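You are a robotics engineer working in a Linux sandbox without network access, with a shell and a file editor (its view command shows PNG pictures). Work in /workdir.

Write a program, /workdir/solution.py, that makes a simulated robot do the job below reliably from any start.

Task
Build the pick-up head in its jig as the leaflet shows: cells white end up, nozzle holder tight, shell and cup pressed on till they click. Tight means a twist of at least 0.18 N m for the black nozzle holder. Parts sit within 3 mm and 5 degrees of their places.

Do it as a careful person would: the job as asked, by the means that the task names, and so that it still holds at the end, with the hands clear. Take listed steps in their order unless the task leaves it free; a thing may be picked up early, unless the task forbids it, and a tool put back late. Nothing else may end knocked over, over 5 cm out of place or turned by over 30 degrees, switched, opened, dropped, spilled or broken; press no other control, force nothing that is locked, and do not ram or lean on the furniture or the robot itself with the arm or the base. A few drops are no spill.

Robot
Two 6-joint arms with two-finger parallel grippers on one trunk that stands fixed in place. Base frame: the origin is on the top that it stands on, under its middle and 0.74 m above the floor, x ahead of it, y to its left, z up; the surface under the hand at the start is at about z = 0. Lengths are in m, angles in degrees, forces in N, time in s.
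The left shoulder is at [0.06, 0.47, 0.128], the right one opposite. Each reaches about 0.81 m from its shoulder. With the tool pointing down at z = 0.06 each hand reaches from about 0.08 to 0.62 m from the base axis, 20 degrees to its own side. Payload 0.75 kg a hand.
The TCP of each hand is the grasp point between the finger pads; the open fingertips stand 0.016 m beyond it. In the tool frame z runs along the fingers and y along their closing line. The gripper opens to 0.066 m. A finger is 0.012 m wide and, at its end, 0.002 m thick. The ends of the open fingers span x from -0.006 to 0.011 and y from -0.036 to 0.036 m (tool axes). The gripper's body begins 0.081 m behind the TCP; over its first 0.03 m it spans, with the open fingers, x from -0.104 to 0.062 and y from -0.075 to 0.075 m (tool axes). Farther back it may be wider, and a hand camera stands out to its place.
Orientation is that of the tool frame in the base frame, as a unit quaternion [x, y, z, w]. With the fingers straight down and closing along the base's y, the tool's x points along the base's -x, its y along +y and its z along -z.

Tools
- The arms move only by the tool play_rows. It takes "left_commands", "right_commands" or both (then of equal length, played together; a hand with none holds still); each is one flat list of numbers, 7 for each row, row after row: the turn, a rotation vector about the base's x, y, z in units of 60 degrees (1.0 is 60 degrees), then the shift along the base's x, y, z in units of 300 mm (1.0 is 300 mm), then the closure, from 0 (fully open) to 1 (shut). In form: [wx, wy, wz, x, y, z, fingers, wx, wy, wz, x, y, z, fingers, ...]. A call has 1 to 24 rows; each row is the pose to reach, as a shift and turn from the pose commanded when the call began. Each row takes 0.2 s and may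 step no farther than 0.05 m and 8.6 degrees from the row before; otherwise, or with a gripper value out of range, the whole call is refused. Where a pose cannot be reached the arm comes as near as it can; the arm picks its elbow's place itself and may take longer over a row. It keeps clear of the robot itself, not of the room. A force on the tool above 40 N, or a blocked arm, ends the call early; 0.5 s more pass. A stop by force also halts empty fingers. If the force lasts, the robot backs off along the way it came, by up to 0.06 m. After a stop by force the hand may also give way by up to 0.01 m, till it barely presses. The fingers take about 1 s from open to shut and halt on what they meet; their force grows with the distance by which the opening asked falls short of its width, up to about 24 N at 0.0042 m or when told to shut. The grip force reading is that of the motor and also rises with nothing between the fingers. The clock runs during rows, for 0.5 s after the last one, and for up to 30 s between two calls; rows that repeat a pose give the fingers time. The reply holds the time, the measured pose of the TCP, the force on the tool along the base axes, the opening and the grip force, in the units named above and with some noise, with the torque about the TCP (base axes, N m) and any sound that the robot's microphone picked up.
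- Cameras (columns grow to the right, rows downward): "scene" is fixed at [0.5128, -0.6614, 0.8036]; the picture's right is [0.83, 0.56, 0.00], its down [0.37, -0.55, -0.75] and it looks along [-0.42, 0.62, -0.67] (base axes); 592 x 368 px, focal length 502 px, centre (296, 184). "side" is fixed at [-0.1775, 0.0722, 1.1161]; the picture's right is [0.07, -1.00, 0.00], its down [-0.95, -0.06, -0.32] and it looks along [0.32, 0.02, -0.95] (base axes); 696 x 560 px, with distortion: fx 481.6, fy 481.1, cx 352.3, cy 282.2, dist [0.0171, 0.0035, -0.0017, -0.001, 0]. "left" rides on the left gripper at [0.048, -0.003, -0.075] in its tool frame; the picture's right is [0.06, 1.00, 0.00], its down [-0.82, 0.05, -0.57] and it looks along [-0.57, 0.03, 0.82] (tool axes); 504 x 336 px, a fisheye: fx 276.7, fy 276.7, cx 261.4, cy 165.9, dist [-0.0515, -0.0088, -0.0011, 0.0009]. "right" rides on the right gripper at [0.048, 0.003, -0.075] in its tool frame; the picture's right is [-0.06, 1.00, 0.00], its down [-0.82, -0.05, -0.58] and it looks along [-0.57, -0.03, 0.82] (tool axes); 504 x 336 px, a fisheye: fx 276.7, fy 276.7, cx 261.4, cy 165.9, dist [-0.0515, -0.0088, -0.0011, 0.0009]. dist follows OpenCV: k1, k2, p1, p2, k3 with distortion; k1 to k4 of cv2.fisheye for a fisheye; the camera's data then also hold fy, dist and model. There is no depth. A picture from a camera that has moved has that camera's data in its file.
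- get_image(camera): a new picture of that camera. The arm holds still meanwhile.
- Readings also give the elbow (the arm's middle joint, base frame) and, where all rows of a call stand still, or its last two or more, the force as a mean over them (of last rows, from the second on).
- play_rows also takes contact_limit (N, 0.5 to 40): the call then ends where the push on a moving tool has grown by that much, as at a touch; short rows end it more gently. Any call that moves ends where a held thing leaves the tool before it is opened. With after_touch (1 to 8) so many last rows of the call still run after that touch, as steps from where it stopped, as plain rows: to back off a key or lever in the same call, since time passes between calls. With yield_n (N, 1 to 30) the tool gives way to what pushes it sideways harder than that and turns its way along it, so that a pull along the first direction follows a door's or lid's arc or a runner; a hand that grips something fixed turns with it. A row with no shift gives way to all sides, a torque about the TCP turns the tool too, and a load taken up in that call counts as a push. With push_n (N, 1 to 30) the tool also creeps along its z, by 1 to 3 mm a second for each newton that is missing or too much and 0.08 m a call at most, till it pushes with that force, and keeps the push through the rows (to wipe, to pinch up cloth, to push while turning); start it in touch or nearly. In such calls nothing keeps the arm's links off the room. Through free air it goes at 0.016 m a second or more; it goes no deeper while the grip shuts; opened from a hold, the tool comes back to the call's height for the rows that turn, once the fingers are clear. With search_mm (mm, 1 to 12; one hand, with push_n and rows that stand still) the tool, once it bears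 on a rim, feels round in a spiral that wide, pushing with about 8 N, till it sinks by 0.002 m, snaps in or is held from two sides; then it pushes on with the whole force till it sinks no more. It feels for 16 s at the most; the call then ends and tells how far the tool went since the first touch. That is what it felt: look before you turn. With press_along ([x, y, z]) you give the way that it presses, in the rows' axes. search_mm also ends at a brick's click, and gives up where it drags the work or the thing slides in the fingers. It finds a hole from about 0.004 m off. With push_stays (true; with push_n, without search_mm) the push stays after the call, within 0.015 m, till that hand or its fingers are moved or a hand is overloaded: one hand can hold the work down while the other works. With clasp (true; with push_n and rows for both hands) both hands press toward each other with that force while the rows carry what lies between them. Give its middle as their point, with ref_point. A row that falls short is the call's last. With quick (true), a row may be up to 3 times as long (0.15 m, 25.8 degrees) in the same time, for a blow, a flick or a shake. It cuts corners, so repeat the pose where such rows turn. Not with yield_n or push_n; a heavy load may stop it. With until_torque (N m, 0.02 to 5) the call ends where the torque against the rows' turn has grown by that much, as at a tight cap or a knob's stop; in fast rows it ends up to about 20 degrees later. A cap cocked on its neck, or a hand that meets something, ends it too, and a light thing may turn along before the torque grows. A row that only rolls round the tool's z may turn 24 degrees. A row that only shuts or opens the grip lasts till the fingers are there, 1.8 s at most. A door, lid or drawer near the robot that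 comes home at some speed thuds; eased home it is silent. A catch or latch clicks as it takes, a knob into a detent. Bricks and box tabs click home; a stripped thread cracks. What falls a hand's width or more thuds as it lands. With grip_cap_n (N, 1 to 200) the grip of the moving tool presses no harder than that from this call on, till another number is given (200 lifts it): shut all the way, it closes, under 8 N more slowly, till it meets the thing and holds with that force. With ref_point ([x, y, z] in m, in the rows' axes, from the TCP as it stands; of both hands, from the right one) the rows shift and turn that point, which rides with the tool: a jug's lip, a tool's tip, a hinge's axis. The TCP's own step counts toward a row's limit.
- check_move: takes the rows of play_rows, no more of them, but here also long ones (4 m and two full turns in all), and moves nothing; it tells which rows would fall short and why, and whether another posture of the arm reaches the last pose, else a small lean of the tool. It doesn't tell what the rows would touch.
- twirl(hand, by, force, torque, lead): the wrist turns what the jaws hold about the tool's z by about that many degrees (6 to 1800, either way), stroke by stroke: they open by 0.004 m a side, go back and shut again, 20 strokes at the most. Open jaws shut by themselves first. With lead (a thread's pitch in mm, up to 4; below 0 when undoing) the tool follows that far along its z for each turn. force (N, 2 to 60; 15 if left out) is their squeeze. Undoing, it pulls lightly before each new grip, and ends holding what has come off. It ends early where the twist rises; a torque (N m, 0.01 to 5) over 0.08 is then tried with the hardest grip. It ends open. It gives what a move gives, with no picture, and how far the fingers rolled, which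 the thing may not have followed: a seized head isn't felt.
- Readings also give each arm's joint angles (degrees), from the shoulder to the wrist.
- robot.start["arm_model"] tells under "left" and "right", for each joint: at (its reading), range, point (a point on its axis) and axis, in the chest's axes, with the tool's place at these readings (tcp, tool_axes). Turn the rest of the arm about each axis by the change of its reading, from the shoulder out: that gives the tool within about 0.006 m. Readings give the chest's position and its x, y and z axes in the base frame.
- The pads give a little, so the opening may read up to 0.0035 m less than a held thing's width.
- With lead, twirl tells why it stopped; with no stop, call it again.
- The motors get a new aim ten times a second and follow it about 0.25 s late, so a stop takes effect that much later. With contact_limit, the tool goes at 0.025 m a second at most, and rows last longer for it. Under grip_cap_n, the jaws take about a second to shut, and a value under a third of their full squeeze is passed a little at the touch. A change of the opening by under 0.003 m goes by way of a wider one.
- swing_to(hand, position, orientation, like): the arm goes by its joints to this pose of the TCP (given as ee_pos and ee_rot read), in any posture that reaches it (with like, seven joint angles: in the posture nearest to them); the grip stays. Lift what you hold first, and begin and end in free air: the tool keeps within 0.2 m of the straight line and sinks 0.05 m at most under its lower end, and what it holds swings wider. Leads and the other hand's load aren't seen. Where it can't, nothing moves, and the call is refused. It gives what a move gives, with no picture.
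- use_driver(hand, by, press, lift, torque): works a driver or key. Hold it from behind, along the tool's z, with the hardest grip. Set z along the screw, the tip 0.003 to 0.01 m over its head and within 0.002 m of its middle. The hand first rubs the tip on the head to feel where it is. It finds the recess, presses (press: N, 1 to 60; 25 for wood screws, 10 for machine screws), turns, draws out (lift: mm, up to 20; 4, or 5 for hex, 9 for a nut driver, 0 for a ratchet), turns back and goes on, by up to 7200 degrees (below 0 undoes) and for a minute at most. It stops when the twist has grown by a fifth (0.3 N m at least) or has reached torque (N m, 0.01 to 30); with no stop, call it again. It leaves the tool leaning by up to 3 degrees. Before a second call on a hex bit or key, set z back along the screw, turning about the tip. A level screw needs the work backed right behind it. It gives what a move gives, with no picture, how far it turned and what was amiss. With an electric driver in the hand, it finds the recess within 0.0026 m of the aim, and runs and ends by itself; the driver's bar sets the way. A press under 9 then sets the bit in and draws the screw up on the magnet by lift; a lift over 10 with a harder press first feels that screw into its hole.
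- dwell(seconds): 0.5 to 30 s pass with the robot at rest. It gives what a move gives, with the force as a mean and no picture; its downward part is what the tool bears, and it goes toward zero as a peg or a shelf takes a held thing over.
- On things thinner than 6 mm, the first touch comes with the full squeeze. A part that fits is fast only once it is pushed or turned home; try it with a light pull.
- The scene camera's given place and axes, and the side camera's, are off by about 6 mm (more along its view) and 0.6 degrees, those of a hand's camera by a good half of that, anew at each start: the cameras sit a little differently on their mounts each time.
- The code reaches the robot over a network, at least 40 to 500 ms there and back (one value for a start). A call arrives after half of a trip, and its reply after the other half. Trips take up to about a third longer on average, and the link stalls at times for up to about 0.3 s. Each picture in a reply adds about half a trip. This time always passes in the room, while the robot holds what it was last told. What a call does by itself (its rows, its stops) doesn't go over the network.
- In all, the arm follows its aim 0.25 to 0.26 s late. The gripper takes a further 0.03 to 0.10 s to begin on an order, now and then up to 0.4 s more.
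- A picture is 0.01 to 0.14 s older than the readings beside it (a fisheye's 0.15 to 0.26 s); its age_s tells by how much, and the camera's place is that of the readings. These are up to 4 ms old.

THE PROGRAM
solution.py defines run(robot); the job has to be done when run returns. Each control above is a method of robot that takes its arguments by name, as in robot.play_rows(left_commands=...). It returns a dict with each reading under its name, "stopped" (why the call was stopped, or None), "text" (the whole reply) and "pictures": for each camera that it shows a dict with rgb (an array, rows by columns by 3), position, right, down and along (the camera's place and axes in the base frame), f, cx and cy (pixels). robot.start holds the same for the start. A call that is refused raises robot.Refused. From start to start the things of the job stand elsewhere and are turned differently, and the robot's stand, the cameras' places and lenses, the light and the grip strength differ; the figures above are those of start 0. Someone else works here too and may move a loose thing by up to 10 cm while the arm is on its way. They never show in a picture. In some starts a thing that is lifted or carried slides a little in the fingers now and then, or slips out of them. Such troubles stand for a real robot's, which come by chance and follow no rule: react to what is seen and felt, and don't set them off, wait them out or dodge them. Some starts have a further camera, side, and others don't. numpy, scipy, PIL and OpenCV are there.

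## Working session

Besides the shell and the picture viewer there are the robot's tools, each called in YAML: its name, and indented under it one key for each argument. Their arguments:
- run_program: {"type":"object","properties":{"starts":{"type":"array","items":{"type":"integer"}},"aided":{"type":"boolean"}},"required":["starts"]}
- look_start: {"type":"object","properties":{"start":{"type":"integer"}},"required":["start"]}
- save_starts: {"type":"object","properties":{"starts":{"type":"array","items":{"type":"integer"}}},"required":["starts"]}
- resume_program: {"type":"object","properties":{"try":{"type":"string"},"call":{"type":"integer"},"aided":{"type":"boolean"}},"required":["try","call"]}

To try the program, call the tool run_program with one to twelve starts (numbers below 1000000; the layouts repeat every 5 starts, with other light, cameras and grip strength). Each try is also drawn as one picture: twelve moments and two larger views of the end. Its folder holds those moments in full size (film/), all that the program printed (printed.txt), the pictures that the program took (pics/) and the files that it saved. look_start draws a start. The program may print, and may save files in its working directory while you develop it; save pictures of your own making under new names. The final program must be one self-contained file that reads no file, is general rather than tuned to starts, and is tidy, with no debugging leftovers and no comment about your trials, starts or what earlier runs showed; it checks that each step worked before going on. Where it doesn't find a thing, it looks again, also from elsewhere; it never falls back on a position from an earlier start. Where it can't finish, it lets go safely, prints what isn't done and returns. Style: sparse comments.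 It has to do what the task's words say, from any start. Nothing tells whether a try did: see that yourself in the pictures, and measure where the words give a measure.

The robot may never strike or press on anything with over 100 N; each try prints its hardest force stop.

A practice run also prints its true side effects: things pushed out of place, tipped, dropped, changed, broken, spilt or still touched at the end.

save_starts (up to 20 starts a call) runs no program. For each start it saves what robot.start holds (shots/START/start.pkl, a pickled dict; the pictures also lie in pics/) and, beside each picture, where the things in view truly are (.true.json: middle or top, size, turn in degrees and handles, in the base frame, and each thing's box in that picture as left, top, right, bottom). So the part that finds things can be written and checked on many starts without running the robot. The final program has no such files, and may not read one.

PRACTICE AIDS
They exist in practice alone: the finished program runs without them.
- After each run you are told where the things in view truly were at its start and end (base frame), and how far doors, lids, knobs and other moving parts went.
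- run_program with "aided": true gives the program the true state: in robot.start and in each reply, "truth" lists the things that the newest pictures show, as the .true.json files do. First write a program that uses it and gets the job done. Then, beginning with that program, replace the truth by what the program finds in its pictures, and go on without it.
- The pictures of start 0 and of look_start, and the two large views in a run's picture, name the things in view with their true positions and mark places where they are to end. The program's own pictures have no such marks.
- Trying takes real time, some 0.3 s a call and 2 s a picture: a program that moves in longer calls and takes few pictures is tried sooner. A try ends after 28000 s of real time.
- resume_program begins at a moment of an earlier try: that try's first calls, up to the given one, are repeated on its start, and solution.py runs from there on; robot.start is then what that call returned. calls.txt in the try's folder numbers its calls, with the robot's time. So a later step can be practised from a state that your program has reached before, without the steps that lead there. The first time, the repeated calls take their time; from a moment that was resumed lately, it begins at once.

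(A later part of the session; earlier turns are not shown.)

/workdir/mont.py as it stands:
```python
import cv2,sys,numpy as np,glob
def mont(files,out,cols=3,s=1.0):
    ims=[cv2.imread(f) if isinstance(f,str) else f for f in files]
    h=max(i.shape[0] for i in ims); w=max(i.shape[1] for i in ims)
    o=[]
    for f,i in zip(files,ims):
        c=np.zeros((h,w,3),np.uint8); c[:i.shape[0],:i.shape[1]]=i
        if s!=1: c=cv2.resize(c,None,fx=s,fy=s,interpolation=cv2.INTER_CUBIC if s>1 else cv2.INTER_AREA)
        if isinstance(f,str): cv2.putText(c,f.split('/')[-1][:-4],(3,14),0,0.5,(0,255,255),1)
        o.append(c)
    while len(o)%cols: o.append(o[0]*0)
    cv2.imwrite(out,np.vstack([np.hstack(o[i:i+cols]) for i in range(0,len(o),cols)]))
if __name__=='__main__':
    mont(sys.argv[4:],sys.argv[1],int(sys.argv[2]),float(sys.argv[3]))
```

```bash
cd /workdir; ls; ls src runs; cat src/a_geom.py src/b_shapes.py src/c_view.py
```

```text
ba.pkl
ba.py
ba0.pkl
cam.py
errm.py
fing.py
jigba.py
kin.py
lst.py
mont.py
pics
runs
shots
solution.py
src
start0
v
runs:
002_start1
003_start0
004_start0
004_start5
005_start0

src:
a_geom.py
b_shapes.py
c_view.py
"""Builds the pick-up head: cells, pump, shell, filter, seal ring, nozzle holder and cup.

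The parts are tracked as solid models in the hand cameras. Every picture refines a map of the
parts and a model of how far each hand truly is from its readings.
"""
import cv2
import numpy as np
from scipy.spatial.transform import Rotation

MM = 0.001
DEG = np.pi / 180
UP = np.array([0.0, 0.0, 1.0])


def skew(v):
    return np.array([[0, -v[2], v[1]], [v[2], 0, -v[0]], [-v[1], v[0], 0]])


def rot(w):
    angle = np.linalg.norm(w)
    if angle < 1e-12:
        return np.eye(3)
    k = skew(np.asarray(w) / angle)
    return np.eye(3) + np.sin(angle) * k + (1 - np.cos(angle)) * k @ k


def rotvec(R):
    return Rotation.from_matrix(R).as_rotvec()


def unit(v):
    return v / (np.linalg.norm(v, axis=-1, keepdims=True) + 1e-12)


def wrap(angle, period=2 * np.pi):
    return (angle + period / 2) % period - period / 2


def frame(p=(0, 0, 0), R=np.eye(3)):
    T = np.eye(4)
    T[:3, :3], T[:3, 3] = R, p
    return T


def inv(T):
    return frame(-T[:3, :3].T @ T[:3, 3], T[:3, :3].T)


def apply(T, X):
    return np.asarray(X) @ T[:3, :3].T + T[:3, 3]


def nudged(T, d):
    """T shifted by d[:3] and turned about its own origin by d[3:], in the outer axes."""
    return frame(T[:3, 3] + d[:3], rot(d[3:]) @ T[:3, :3])


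def gap(A, B):
    """The nudge that takes B to A."""
    return np.r_[A[:3, 3] - B[:3, 3], rotvec(A[:3, :3] @ B[:3, :3].T)]


def lever(r):
    """Maps a nudge to the nudge that it gives a point r away."""
    M = np.eye(6)
    M[:3, 3:] = -skew(r)
    return M


def standing(x, y, yaw=0.0, z=0.0):
    return frame([x, y, z], rot(UP * yaw))


def heading(T):
    return np.arctan2(T[1, 0], T[0, 0])


# Colours under the light that gives the table its colour here.
COLOURS = dict(table=(165, 138, 115), steel=(112, 109, 105), grey=(122, 119, 116), blue=(40, 60, 96),
               hole=(14, 13, 13), white=(178, 171, 165), purple=(78, 38, 118), black=(36, 34, 31),
               yellow=(172, 147, 52), green=(45, 115, 60), red=(140, 47, 30), brass=(150, 108, 28),
               navy=(26, 36, 56), bore=(50, 46, 42))
MATERIALS = list(COLOURS)


def tone(rgb):
    """Log brightness and two log colour ratios."""
    v = np.log(np.asarray(rgb, np.float32) + 10)
    return np.stack([v.mean(-1), v[..., 0] - v[..., 1], v[..., 2] - v[..., 1]], -1)


TONES = tone(list(COLOURS.values()))
SPREADS = np.c_[np.full(len(TONES), 0.4), np.repeat(0.06 + 0.17 * np.hypot(*TONES[:, 1:].T)[:, None], 2, 1)]
SPREADS[[MATERIALS.index(m) for m in ("steel", "bore")], 0] = 0.6
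SPREADS[[MATERIALS.index(m) for m in ("hole", "black", "bore")], 1:] = 0.12


class Solid:
    """An upright prism or cone with a rounded rectangle for its section; sizes are given in mm."""

    def __init__(self, material, z0, z1, r, r_top=None, half=(0, 0), at=(0, 0)):
        self.material = MATERIALS.index(material)
        self.z0, self.z1, self.r = z0 * MM, z1 * MM, r * MM
        self.slope = 0.0 if r_top is None else (r_top - r) / (z1 - z0)
        self.half, self.at = np.array(half) * MM, np.array(at) * MM
        self.flat = z1 - z0 < 0.3
        a = np.linspace(0, 2 * np.pi, 24 if r else 4, endpoint=False)
        n = np.c_[np.cos(a), np.sin(a)]
        self.normals = np.vstack([np.c_[n, np.full(len(n), -self.slope)], UP, -UP])
        self.limits = np.r_[n @ self.at + abs(n) @ self.half + self.r - self.slope * self.z0, self.z1, -self.z0]
        self.middle = np.r_[self.at, (self.z0 + self.z1) / 2]
        self.reach = np.hypot(np.hypot(*self.half) + max(self.r, self.radius(self.z1)), (self.z1 - self.z0) / 2)

    def radius(self, z):
        return self.r + self.slope * (z - self.z0)

    def cast(self, eye, rays):
        """Distance along each ray to this solid, and whether it meets an end face."""
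        depth, on_end = np.full(len(rays), np.inf), np.zeros(len(rays), bool)
        to = self.middle - eye
        near = np.flatnonzero(to @ to - (rays @ to) ** 2 < self.reach ** 2 * 1.05)
        if len(near):
            rate = rays[near] @ self.normals.T
            t = (self.limits - self.normals @ eye) / np.where(abs(rate) < 1e-9, 1e-9, rate)
            enter, leave = np.where(rate < -1e-9, t, -np.inf), np.where(rate < -1e-9, np.inf, t).min(1)
            first = enter.max(1)
            depth[near] = np.where((first < leave) & (first > 0), first, np.inf)
            on_end[near] = enter.argmax(1) >= len(self.normals) - 2
        return depth, on_end

    def edges(self, eye, step):
        """Points and tangents along the rims and along the outline seen from the eye."""
        signs = np.array([[1, 1], [-1, 1], [-1, -1], [1, -1]])
        spine, normal = [], []
        arcs = int(self.radius(self.middle[2]) * np.pi / 2 / step + 0.7)
        for k in range(4):
            a, b = signs[k - 1] * self.half, signs[k] * self.half
            count = int(np.linalg.norm(b - a) / step)
            spine += [a + (b - a) * ((np.arange(count) + 0.5) / max(count, 1))[:, None], np.tile(b, (arcs, 1))]
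            normal += [np.full(count, k), k + (np.arange(arcs) + 0.5) / max(arcs, 1)]
        spine, a = np.vstack(spine) + self.at, np.concatenate(normal) * np.pi / 2
        n = np.c_[np.cos(a), np.sin(a)]
        rims = (self.z1,) if self.flat else (self.z1, self.z0)
        points = [np.c_[spine + n * self.radius(z), np.full(len(n), z)] for z in rims]
        tangents = [np.c_[-n[:, 1], n[:, 0], 0 * a]] * len(rims)
        count = int((self.z1 - self.z0) / step)
        if count:
            a = (np.arange(180) + 0.5) * 2 * DEG
            n = np.c_[np.cos(a), np.sin(a)]
            spine = self.at + np.sign(n) * self.half
            facing = ((eye[:2] - spine) * n).sum(1) > self.radius(eye[2])
            z = self.z0 + (self.z1 - self.z0) * (np.arange(count) + 0.5) / count
            for i in np.flatnonzero(facing != np.roll(facing, 1)):
                points.append(np.c_[spine[i] + n[i] * self.radius(z)[:, None], z])
                tangents.append(np.tile(unit(np.r_[n[i] * self.slope, 1]), (count, 1)))
        return np.vstack(points), np.vstack(tangents)


class View:
    """One picture, its lens, and the camera's pose as read."""

    def __init__(self, picture, balance=None):
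        self.rgb = picture["rgb"]
        axes = np.array([picture["right"], picture["down"], picture["along"]], float).T
        self.read = frame(picture["position"], Rotation.from_matrix(axes).as_matrix())
        self.pose = self.read
        self.focal = np.array([picture["f"], picture.get("fy", picture["f"])])
        self.centre = np.array([picture["cx"], picture["cy"]])
        self.k = np.r_[picture.get("dist", []), np.zeros(5)]
        self.fisheye = picture.get("model") == "fisheye"
        self.smooth = cv2.GaussianBlur(self.rgb.astype(np.float32), (0, 0), 0.7)
        self.clear = np.zeros(self.rgb.shape[:2], np.uint8)
        self.clear[3:-3, 3:-3] = 1
        if self.fisheye:
            rows, cols = np.indices(self.clear.shape)
            self.clear[np.hypot(cols - self.centre[0], rows - self.centre[1]) > 0.93 * self.focal[0]] = 0
        self.tones = tone(self.smooth)
        self.cast = self.table_cast() if balance is None else balance
        self.tones = self.tones - self.cast.astype(np.float32)

    def table_cast(self):
        """How the table's tone in this picture differs from the usual one."""
        off = self.tones[::4, ::4][self.clear[::4, ::4] > 0] - TONES[0]
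        cast = np.zeros(3)
        for width in (0.2, 0.12, 0.07, 0.05):
            near = (np.hypot(*(off - cast)[:, 1:].T) < width) & (abs(off[:, 0]) < 0.6)
            if near.sum() > 50:
                cast = np.median(off[near], 0)
        return cast

    def pixels(self, X):
        """Pixels of points given in the camera's axes."""
        k = self.k
        if self.fisheye:
            r = np.hypot(X[..., 0], X[..., 1]) + 1e-12
            t = np.minimum(np.arctan2(r, X[..., 2]), 1.4)
            s = t * t
            bent = t * (1 + s * (k[0] + s * (k[1] + s * (k[2] + s * k[3]))))
            return X[..., :2] * (bent / r)[..., None] * self.focal + self.centre
        x, y = np.moveaxis(X[..., :2] / np.maximum(X[..., 2:], 1e-3), -1, 0)
        s = np.minimum(x * x + y * y, 2)
        g = 1 + s * (k[0] + s * (k[1] + s * k[4]))
        bent = [x * g + 2 * k[2] * x * y + k[3] * (s + 2 * x * x), y * g + k[2] * (s + 2 * y * y) + 2 * k[3] * x * y]
        return np.stack(bent, -1) * self.focal + self.centre

    def project(self, X):
        return self.pixels(apply(inv(self.pose), X))

    def rays(self, uv):
        aim = (np.asarray(uv, float) - self.centre) / self.focal
        m = aim
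        for _ in range(6):
            t = np.linalg.norm(m, axis=-1, keepdims=True) + 1e-12
            X = np.concatenate([m * np.sin(t) / t, np.cos(t)] if self.fisheye else [m, np.ones_like(t)], -1)
            m = m + aim - (self.pixels(X) - self.centre) / self.focal
        return unit(X) @ self.pose[:3, :3].T

    def ground(self, uv, z):
        ray, eye = self.rays(uv), self.pose[:3, 3]
        return eye + ray * ((z - eye[2]) / np.minimum(ray[..., 2], -1e-3))[..., None]

    @staticmethod
    def sample(image, uv, mode=cv2.INTER_LINEAR):
        if not uv.size:
            return np.zeros(uv.shape[:-1] + image.shape[2:], image.dtype)
        grid = np.clip(uv, -9, 9999).astype(np.float32).reshape(-1, uv.shape[-2], 2)
        return cv2.remap(image, grid, None, mode).reshape(uv.shape[:-1] + image.shape[2:])

    def sees(self, uv):
        return self.sample(self.clear, uv, cv2.INTER_NEAREST) > 0

    def normals(self, X, tangents):
        uv = self.project(X)
        t = unit(self.project(X + 1e-4 * tangents) - uv)
        return uv, np.stack([-t[..., 1], t[..., 0]], -1)


def likeness(tones, material):
    return np.exp(-0.5 * (((tones - TONES[material]) / SPREADS[material]) ** 2).sum(-1))


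def contrast(tones, inner, outer):
    """From 1 where the tones are those of the inner material to -1 where they are the outer one's."""
    a, b = likeness(tones, inner), likeness(tones, outer)
    return (a - b) / (a + b + 0.01)


class Edges:
    """The visible edges of some bodies, with the materials that lie on their two sides."""

    def __init__(self, view, bodies, others=(), spacing=3.0):
        eye = view.pose[:3, 3]
        solids = [(b, s) for b in list(bodies) + list(others) for s in b.solids]
        local, tangents, owner, source = [], [], [], []
        for i, (body, solid) in enumerate(solids[:sum(len(b.solids) for b in bodies)]):
            e = apply(inv(body.pose), eye)
            X, t = solid.edges(e, spacing * np.linalg.norm(solid.middle - e) / view.focal[0])
            local.append(X), tangents.append(t)
            owner.append(np.full(len(X), bodies.index(body))), source.append(np.full(len(X), i))
        self.view, self.bodies = view, bodies
        self.local, self.tangents = np.vstack(local), np.vstack(tangents)
        self.owner, self.source = np.concatenate(owner), np.concatenate(source)
        self.inner = self.outer = self.source
        self.keep(view.sees(view.project(self.world()[0])))
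        X, t = self.world()
        uv, n = view.normals(X, t)
        rays = view.rays(np.vstack([uv - 1.8 * n, uv + 1.8 * n, uv]))
        depth, hit, on_end = np.full(len(rays), np.inf), np.full(len(rays), -1), np.zeros(len(rays), bool)
        for i, (body, solid) in enumerate(solids):
            d, end = solid.cast(apply(inv(body.pose), eye), rays @ body.pose[:3, :3])
            nearer = d < depth
            depth[nearer], hit[nearer], on_end[nearer] = d[nearer], i, end[nearer]
        depth, hit, on_end = (a.reshape(3, -1) for a in (depth, hit, on_end))
        self.inner, self.outer = np.array([s.material for _, s in solids] + [0])[hit[:2]]
        own = hit[:2] == self.source
        ahead = np.linalg.norm(X - eye, axis=1) - depth
        crease = (self.inner == self.outer) & own.all(0) & (on_end[0] != on_end[1])
        crease &= self.inner == MATERIALS.index("white")
        distinct = (((TONES[self.inner] - TONES[self.outer]) / SPREADS[self.inner]) ** 2).sum(1) > 2
        self.keep(own.any(0) & (ahead[2] < 2 * MM) & (own | (ahead[:2] < 4 * MM)).all(0) & (distinct | crease))

    def keep(self, mask):
        for name in ("local", "tangents", "owner", "source", "inner", "outer"):
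            setattr(self, name, getattr(self, name)[mask])

    def world(self):
        T = np.array([b.pose for b in self.bodies])[self.owner]
        return (np.einsum("nij,nj->ni", T[:, :3, :3], self.local) + T[:, :3, 3],
                np.einsum("nij,nj->ni", T[:, :3, :3], self.tangents))

    def agreement(self, X, tangents, side=2.0):
        """How well the picture shows these edges when they lie at X, for any number of guesses."""
        view = self.view
        uv, n = view.normals(X, tangents)
        a, b = (contrast(view.sample(view.tones, uv + s * n), self.inner, self.outer) for s in (-side, side))
        seen = view.sees(uv) & (self.inner != self.outer)
        return ((a - b) / 2 * seen).sum(-1) / np.maximum(seen.sum(-1), 0.5 * (self.inner != self.outer).sum() + 3)

    def measure(self, width):
        """The best matching edge in the picture within width pixels: place, normal and weight."""
        view = self.view
        uv, n = view.normals(*self.world())
        s = np.arange(-width - 2, width + 2.01, 0.5)
        line = uv[:, None] + s[:, None] * n[:, None]
        rgb, tones = view.sample(view.smooth, line), view.sample(view.tones, line)
        inner, outer = self.inner[:, None], self.outer[:, None]
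        side, same = contrast(tones, inner, outer), likeness(tones, inner) ** 0.3
        match = np.where(inner == outer, 0.6 * same[:, :-8] * same[:, 8:], (side[:, :-8] - side[:, 8:]) / 2)
        slope = np.linalg.norm(rgb[:, 2:] - rgb[:, :-2], axis=-1)
        a, b, c = slope[:, 2:-4], slope[:, 3:-3], slope[:, 4:-2]
        s, clear = s[4:-4], view.sees(line)
        merit = match.clip(0) * b / (b + 7) * (b >= a) * (b > c) * clear[:, :-8] * clear[:, 8:]
        pick = np.arange(len(uv)), (merit * np.exp(-0.5 * (s / width) ** 2)).argmax(1)
        a, b, c = a[pick], b[pick], c[pick]
        offset = s[pick[1]] + (0.25 * (a - c) / np.minimum(a - 2 * b + c, -1e-6)).clip(-0.25, 0.25)
        return uv + offset[:, None] * n, n, np.where(merit[pick] > 0.12, merit[pick], 0)
```

```bash
cd /workdir; cat ba.py; cat fing.py; cat errm.py; cat kin.py
```

```text
import pickle,sys
exec(''.join(open(f'src/{n}.py').read() for n in('a_geom','b_shapes','c_view')))
from mont import mont
np.set_printoptions(suppress=True,precision=2,linewidth=200)
G=dict(px=48,py=55.5,pz=8,bi=23.6,bo=31.6,bl=17,bz=16,t=20,tz=27,sz=21,cx=9.5,cy=9.6,cr=7.2,ux=-9.5,ur=8,
 rx=90,ry=20,rz=13,cellr=7,band=42,cellz=50,pr=8,pz1=24,pr2=7.3,pz2=48,fr=6.8,fz=24,
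 sx=30,sy=25,ssz=4,postr=10,postz=16,gr=18,gi=13,gz0=12,gz1=17,
 hw=23,hc=5,hz=58,nr=12,nz=70,nb=7.5,kr=16.3,kz=21,k1=9.5,k2=7,kz2=43,kb=3,kz3=51,ur0=6.5,uz1=12,ur1=8,uz2=18)
G.update(px=50,py=60,bo=33.4,bl=18,t=20.2,cx=9.7,cy=9.5,cellr=7.3,band=40,cellz=49.5,pr=7.8,pz1=27,pr2=7.6,pz2=47,fr=7.1,hz=56,nr=11.8,nb=7.2,kz=21.5,k1=8.8,k2=7,kz2=44,kb=3.3,ur0=7,uz1=12,gi=12.5,ssz=3)
def shapes(g):
    S=Solid
    class g_: pass
    a=g_(); a.__dict__.update(g)
    m=(a.bi+a.bo)/2; h=(a.bo-a.bi)/2
    return dict(
     jig=[S('steel',0,a.pz,0,half=(a.px,a.py))]+[S('blue',a.pz,a.bz,0,half=(h,a.bl),at=(s*m,0)) for s in(-1,1)]+[S('blue',a.pz,a.bz,0,half=(a.bl,h),at=(0,s*m)) for s in(-1,1)],
     plate=[S('grey',8,a.sz,a.hc,half=(23-a.hc,)*2),S('grey',a.sz,a.tz,0,half=(a.t,a.t))]+[S('hole',a.tz,a.tz+.05,r,at=p) for r,p in((a.cr,(a.cx,a.cy)),(a.cr,(a.cx,-a.cy)),(a.ur,(a.ux,0)))],
     rack=[S('blue',0,a.rz,0,half=(a.rx,a.ry))],
     cell=[S('purple',9,a.band,a.cellr),S('white',a.band,a.cellz,a.cellr)],
     pump=[S('navy',9,a.pz1,a.pr),S('black',a.pz1,a.pz2,a.pr2)],
     filter=[S('yellow',9,a.fz,a.fr)],
     rest=[S('blue',0,a.ssz,0,half=(a.sx,a.sy)),S('blue',a.ssz,a.gz0,14)],
     ring=[S('green',a.gz0,a.gz1,a.gr),S('hole',a.gz1,a.gz1+.05,a.gi),S('blue',a.gz1+.05,a.gz1+.1,a.postr)],
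     shell=[S('white',0,a.hz,a.hc,half=(a.hw-a.hc,)*2),S('white',a.hz,a.nz,a.nr),S('bore',a.nz,a.nz+.05,a.nb)],
     holder=[S('black',0,a.kz,a.kr),S('black',a.kz,a.kz2,a.k1,a.k2),S('brass',a.kz2,a.kz3,a.kb)],
     cup=[S('red',0,a.uz1,a.ur0),S('red',a.uz1,a.uz2,a.ur0,a.ur1)])
class B:
    def __init__(s,kind,x,y,yaw,z=0): s.kind=kind; s.x0=np.array([x,y,yaw*DEG]); s.x=s.x0.copy(); s.z=z; s.set()
    def set(s): s.pose=standing(*s.x,s.z)
bodies=[B('jig',.14,.09,0),B('plate',.14,.09,0),B('rack',.031,.19,103),B('cell',.015,.256,0,.004),B('cell',.026,.212,0,.004),B('pump',.036,.168,0,.004),B('filter',.046,.124,0,.004),B('rest',.171,-.023,82),B('ring',.171,-.023,0),B('holder',.117,-.131,0),B('cup',.211,-.146,0),B('shell',.164,.212,-95),B('shell',.252,.197,-98)]
def setg(g):
    S=shapes(g)
    for b in bodies: b.solids=S[b.kind]
FING=np.array([[9.7,.2,16.8],[-.4,-.1,16.1],[-27,7,-55],[-30,60,-60],[24,40,-52],[27,25,-38],[18.7,21.6,-30]])*MM
def maskf(v,read,h,off):
    Tt=frame(read[h+'_ee_pos'],Rotation.from_quat(read[h+'_ee_rot']).as_matrix()); Tc=inv(Tt)@v.read; Tc[:3,3]=np.array([48,-3 if h=='left' else 3,-75])*MM+off*MM
    m=np.zeros_like(v.clear)
    for s in(-1,1):
        P=(FING+[0,read[h+'_opening']/2,0])*[1,s,1]; P=(P[:,None]+(np.roll(P,-1,0)-P)[:,None]*np.linspace(0,1,6)[:,None]).reshape(-1,3)
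        uv=v.pixels(apply(inv(Tc),P)); cv2.fillPoly(m,[np.round(uv).astype(np.int32)],1)
    m[300:]=1; m[170:,:100]=1; m[170:,420:]=1
    v.clear[cv2.dilate(m,np.ones((7,7)))>0]=0
def draw(v,E,w=2,s=2):
    im=cv2.resize(v.rgb[:,:,::-1],None,fx=s,fy=s,interpolation=cv2.INTER_CUBIC); q,n,wt=E.measure(w); uv=v.project(E.world()[0]); r=abs(((uv-q)*n).sum(1))
    for p,a,b in zip(uv,wt,r): cv2.circle(im,tuple(np.round((p+.5)*s-.5).astype(int)),1,(0,0,255) if a==0 else (0,255,0) if b<.7 else (0,255,255),-1)
    return im
def jac(v,X,n):
    uv=v.project(X); g=np.stack([((v.project(X+1e-5*e)-uv)*n).sum(1)/1e-5 for e in np.eye(3)],1); return uv,g
def fit1(v,bs,ws=(5,3,2,2)):
    for w in ws:
        E=Edges(v,bs); q,n,wt=E.measure(w); X=E.world()[0]
        for it in range(3):
            uv,g=jac(v,X,n); r=((q-uv)*n).sum(1); J=-np.c_[g,np.cross(X-v.pose[:3,3],g)]; W=wt/(1+(r/(w/4))**2)
            Pi=np.diag(1/np.r_[[.01]*3,[.03]*3]**2)
            v.pose=nudged(v.pose,np.linalg.solve(J.T@(J*W[:,None])+Pi,J.T@(W*r)))
    return (wt>0).mean(),np.median(abs(r[wt>0]))
if __name__=='__main__':
  setg(G); V=[]
  for run in('004_start0','004_start5','005_start0'):
    for i,l in enumerate(pickle.load(open(f'runs/{run}/log.pkl','rb'))):
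        if run[2]=='5' and (12<=i<19 or i>=48): continue
        v=View(l['pic']); h=l['cam']; v.h=h; v.run=run; v.rd=l['read']; v.i=i
        maskf(v,l['read'],h,np.array([3.1,1.3,-3.9]) if h=='left' and run[-1]=='0' else np.array([.7,.4,-.6]) if h=='right' else np.array([2,-1,0]))
        v.bs=bodies[:11]+[bodies[12] if run[2]=='5' and i>=12 else bodies[11]]
        best=None
        for d in ([[-8,1,z,-3.9,2.9,3.4] for z in (3,9,15)] if h=='left' else [[0,0,z,0,1.5,-1.5] for z in(-3,2,7)]):
            v.pose=T0=nudged(v.read,np.array(d)*([MM]*3+[DEG]*3))
            E=Edges(v,v.bs,spacing=8); X,t=E.world(); g=np.arange(-6,7,1.5)*MM; D=np.array([[a,b,0] for a in g for b in g])
            sc=E.agreement(X[None]+D[:,None],t,3); k=sc.argmax()
            if best is None or sc[k]>best[0]: best=sc[k],nudged(T0,np.r_[-D[k],0,0,0])
        v.pose=best[1]; q=fit1(v,v.bs); V.append(v); v.q=q
  pickle.dump([(v.pose) for v in V],open('ba0.pkl','wb'))
  for v in []: print(v.run,v.i,v.h,gap(v.pose,v.read)/([MM]*3+[DEG]*3),np.array(v.q),v.cast)
  free=[k for k in G if k not in('sz','postz','bi','gz0','gz1','rz','nz','fz','uz2','pz','kz3')]; ng=len(free); nb=len(bodies)
  for it in range(7):
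    w=[3,3,2,2,2,2,2][it]; N=ng+3*nb; H=np.zeros((N,N)); bb=np.zeros(N); back=[]; res=[]
    for v in V:
        E=Edges(v,v.bs); q,n,wt=E.measure(w); X=E.world()[0]; uv,g=jac(v,X,n); r=((q-uv)*n).sum(1); W=wt/(1+(r/(w/4))**2); res.append(abs(r[wt>0]))
        Jc=-np.c_[g,np.cross(X-v.pose[:3,3],g)]; J=np.zeros((len(r),N))
        for k,b in enumerate(v.bs):
            m=E.owner==k; j=ng+3*bodies.index(b); J[m,j:j+2]=g[m,:2]; J[m,j+2]=np.cross(X[m]-b.pose[:3,3],g[m])[:,2]
        sol=[(b,i) for b in v.bs for i in range(len(b.solids))]; S0=shapes(G) if not back else S0
        if not back: SS=[shapes({**G,k:G[k]+1e-4}) for k in free]
        for si in np.unique(E.source):
            b,i=sol[si]; m=np.flatnonzero(E.source==si); e=apply(inv(b.pose),v.pose[:3,3]); s0=S0[b.kind][i]; st=3*np.linalg.norm(s0.middle-e)/v.focal[0]; X0=s0.edges(e,st)[0]
            idx=np.linalg.norm(E.local[m][:,None]-X0[None],axis=-1).argmin(1)
            for j,S in enumerate(SS):
                s1=S[b.kind][i]
                if np.array_equal(s1.limits,s0.limits): continue
                X1=s1.edges(e,st)[0]
                if len(X1)==len(X0): J[m,j]=((((X1-X0)[idx]/1e-4).clip(-.003,.003)@b.pose[:3,:3].T)*g[m]).sum(1)
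        A=np.linalg.inv(Jc.T@(Jc*W[:,None])+np.diag(1/np.r_[[.01]*3,[.03]*3]**2)); C=Jc.T@(J*W[:,None]); c=Jc.T@(W*r)
        H+=J.T@(J*W[:,None])-C.T@A@C; bb+=J.T@(W*r)-C.T@A@c; back.append((A,C,c))
    H[:ng,:ng]+=np.eye(ng)*2
    for k,b in enumerate(bodies):
        j=ng+3*k; P=np.diag(30/np.array([.0003,.0003,.3*DEG])**2); H[j:j+3,j:j+3]+=P; bb[j:j+3]+=P@(b.x0-b.x)
    d=np.linalg.solve(H,bb)
    for j,k in enumerate(free): G[k]+=d[j]
    for k,b in enumerate(bodies): b.x=b.x+d[ng+3*k:ng+3*k+3]; b.set()
    for v,(A,C,c) in zip(V,back): v.pose=nudged(v.pose,A@(c-C@d))
    setg(G); print(np.median(np.concatenate(res)))
  print({k:round(float(x),2) for k,x in G.items()})
  for b in bodies: print(b.kind,(b.x-b.x0)/[MM,MM,DEG])
  pickle.dump([dict(run=v.run,i=v.i,h=v.h,rd=v.rd,pose=v.pose,read=v.read) for v in V],open('ba.pkl','wb'))
  mont([draw(v,Edges(v,v.bs))[:500] for v in [V[i] for i in(115,117,124,131,137,128)]],'v/a.png',2)
from cam import *; import pickle
from mont import mont
from scipy.optimize import least_squares
from scipy.ndimage import map_coordinates, gaussian_filter
np.set_printoptions(suppress=True,precision=2,linewidth=200)
L=pickle.load(open('runs/005_start0/log.pkl','rb'))[10:]
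V=[]
def add(pic,rd,h,key):
    c=Cam(pic); R=Rot.from_quat(rd[h+'_ee_rot']).as_matrix(); c.R=R.T@c.R; c.p0=np.array([.048,-.003 if h=='left' else .003,-.075]); c.R0=c.R.copy()
    c.o=rd[h+'_opening']; c.key=key; c.im=gaussian_filter(c.rgb.mean(2),.7); V.append(c)
for i in (2,3,4,5,6,38,39,40,41,42): add(L[i]['pic'],L[i]['read'],L[i]['cam'],int(i>20))
for s in range(1,20):
    st=pickle.load(open(f'shots/{s}/start.pkl','rb'))
    for k,h in enumerate(('left','right')): add(st['pictures'][h],st,h,2*s+k)
def pts(g,o):
    A=g[0:3];C=g[3:6];B=np.r_[g[6:8],-30];D=np.r_[g[8:10],-40]; X=[];T=[]
    for s in(-1,1):
        for a,b,t in((B,A,np.linspace(.3,.95,14)),(A,C,np.linspace(.2,.8,6)),(C,D,np.linspace(.04,.7,16))):
            X.append((a+(b-a)*t[:,None]+[0,o*500,0])*[1,s,1]); T.append(np.tile((b-a)*[1,s,1]*s,(len(t),1)))
    return np.vstack(X)/1e3,np.vstack(T)/1e3
def setc(c,x): c.p=c.p0+x[:3]/1e3; c.R=Rot.from_rotvec(np.radians(x[3:])).as_matrix()@c.R0
def meas(c,g,w):
    X,T=pts(g,c.o); uv=c.proj(X); t=c.proj(X+T*1e-3)-uv; t/=np.linalg.norm(t,axis=1)[:,None]; m=np.stack([-t[:,1],t[:,0]],1)
    s=np.arange(-w-1,w+1.01,.25); Q=uv[:,None]+s[None,:,None]*m[:,None]; I=map_coordinates(c.im,[Q[...,1],Q[...,0]],order=1)
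    r=(I[:,4:]-I[:,:-4])*(I[:,:-4]<110); s=s[2:-2]; i=r.argmax(1).clip(1,r.shape[1]-2); j=np.arange(len(i)); a,b,d=r[j,i-1],r[j,i],r[j,i+1]
    off=s[i]+(.125*(a-d)/np.minimum(a-2*b+d,-1e-6)).clip(-.25,.25); return uv+off[:,None]*m,m*(b>8)[:,None]
def tri(us):
    A=np.zeros((3,3));b=np.zeros(3)
    for c,u in us:
        c.p=c.p0;r=c.ray(np.array(u,float));M=np.eye(3)-np.outer(r,r);A+=M;b+=M@(c.p0+[0,c.o/2,0])
    return np.linalg.solve(A,b)*1e3*[1,-1,1]
print('A',tri([(V[0],(174,106.5)),(V[4],(245,108))]),'C',tri([(V[0],(177,129)),(V[4],(246,132))]),'D',tri([(V[0],(117,318)),(V[4],(210,330))]))
print('sh',tri([(V[2],(50,154)),(V[4],(92,156))]),tri([(V[2],(21,205)),(V[4],(59,208))]),tri([(V[2],(85,158)),(V[4],(128,159))]))
g=np.array([7,0,16,-3,0,16,14,16,-10,2.]); xs=np.zeros((40,6))
from scipy.optimize._numdiff import approx_derivative
c=V[0]
# seed B and D from picture 0
for k,u,z in((6,(45,156),-.03),(8,(135,250),-.04)):
    c.p=c.p0; h=c.hit(np.array(u,float),z); g[k:k+2]=h[0]*1e3,-h[1]*1e3-33
g=np.array([7.7,.3,16.4,-2.9,.4,16.4,16.5,20,-20,5.5]); xs[0,:3]=1,.5,-4.2
for w in(12,8,5,3,2,2):
    for c in V: setc(c,xs[c.key])
    M=[meas(c,g,w) for c in V]
    def f(v):
        o=[]; x=v[10:].reshape(-1,6)
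        for c,(q,m) in zip(V,M): setc(c,x[c.key]); o.append(((c.proj(pts(v[:10],c.o)[0])-q)*m).sum(1))
        return np.r_[np.concatenate(o),(x/[6,6,6,.6,.6,.6]).ravel()]
    S=np.zeros((72*len(V)+240,250));S[:-240,:10]=1;S[-240:,10:]=np.eye(240)
    for i,c in enumerate(V): S[72*i:72*i+72,10+6*c.key:16+6*c.key]=1
    r=least_squares(f,np.r_[g,xs.ravel()],jac=lambda v: approx_derivative(f,v,sparsity=S,method='2-point',abs_step=1e-4).toarray(),loss='cauchy',f_scale=w/5,max_nfev=12); g=r.x[:10]; xs=r.x[10:].reshape(-1,6); print(g,np.median(abs(r.fun)))
print(xs[:6]); print(xs.mean(0),xs.std(0), np.median(xs,0)); print(xs[:,:3].min(0),xs[:,:3].max(0))
o=[]
for c in (V[0],V[4],V[7],V[15]):
    setc(c,xs[c.key]); im=cv2.resize(c.rgb[80:280,40:480,::-1],None,fx=2,fy=2)
    for p in c.proj(pts(g,c.o)[0]): cv2.circle(im,tuple(np.round((p-[40,80])*2+.5).astype(int)),1,(0,0,255),-1)
    o.append(im)
mont(o,'v/a.png',2)
import pickle
exec(open('src/a_geom.py').read())
from kin import Chain
np.set_printoptions(suppress=True,precision=2,linewidth=200)
V=pickle.load(open('ba.pkl','rb')); st=pickle.load(open('shots/0/start.pkl','rb')); U=np.array([MM]*3+[DEG]*3)
for h,runs in(('left',('004_start0','005_start0')),('left',('004_start5',)),('right',('005_start0',))):
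    C=Chain(st,h); A=[];b=[];Q=[];Js=[]
    for v in V:
        if v['h']!=h or v['run'] not in runs: continue
        q=np.radians(v['rd'][h+'_joint angles'])[C.use]; p,R,J=C.fk(q); J=lever(v['read'][:3,3]-p)@J
        M=np.zeros((6,6)); M[:3,:3]=R; M[3:,3:]=R
        A.append(np.c_[J*DEG,M*U,np.eye(6)[:,:3]*MM]/U[:,None]); b.append(gap(v['pose'],v['read'])/U); Q.append(np.degrees(q)); Js.append(J)
    A=np.array(A);b=np.array(b);Q=np.array(Q); w=np.array([1,1,1,2.5,2.5,2.5])
    sig=np.r_[[3]*6,3,3,5,.3,.3,.3,2,2,2]
    x=np.linalg.lstsq(np.r_[(A*w[:,None]).reshape(-1,15),np.diag(1/sig)],np.r_[(b*w).ravel(),np.zeros(15)],rcond=None)[0]
    r=b-A@x; print(h,runs,x,'\n res',r.std(0))
    if len(runs)==2 or h=='right':
      for q,ri,J,bi in list(zip(Q,r,Js,b))[::2 if h=='left' else 1]: print(q,bi,ri)
import numpy as np
from scipy.spatial.transform import Rotation as Rot
def rot(w):
    a=np.linalg.norm(w)
    if a<1e-12: return np.eye(3)
    x,y,z=np.asarray(w)/a; K=np.array([[0,-z,y],[z,0,-x],[-y,x,0]])
    return np.eye(3)+np.sin(a)*K+(1-np.cos(a))*K@K
def logr(R): return Rot.from_matrix(R).as_rotvec()
class Chain:
    def __init__(s,start,hand):
        m=start['arm_model'][hand]; c=np.array(start['chest position']); s.use=[0,1,3,4,5,6]
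        s.q0=np.radians(m['at'])[s.use]; s.P=np.array(m['point'])[s.use]+c; A=np.array(m['axis'])[s.use]; s.A=A/np.linalg.norm(A,axis=1)[:,None]
        s.p=np.array(m['tcp'])+c; s.R=Rot.from_matrix(np.array(m['tool_axes']).T).as_matrix(); s.lim=np.radians(m['range'])[s.use]
    def fk(s,q):
        R=np.eye(3); t=np.zeros(3); P=[];A=[]
        for d,p,a in zip(q-s.q0,s.P,s.A):
            P.append(R@p+t); A.append(R@a); r=rot(a*d); t=t+R@(p-r@p); R=R@r
        p=R@s.p+t; A=np.array(A)
        return p,R@s.R,np.vstack([np.cross(A,p-np.array(P)).T,A.T])
    def ik(s,p,R,q):
        for _ in range(40):
            p1,R1,J=s.fk(q); e=np.r_[p-p1,logr(R@R1.T)]
            if abs(e).max()<1e-6: break
            d=np.linalg.solve(J.T@J+1e-5*np.eye(6),J.T@e); q=np.clip(q+d*min(1,.4/abs(d).max()),*s.lim.T)
        return q,abs(e).max()<1e-3
```

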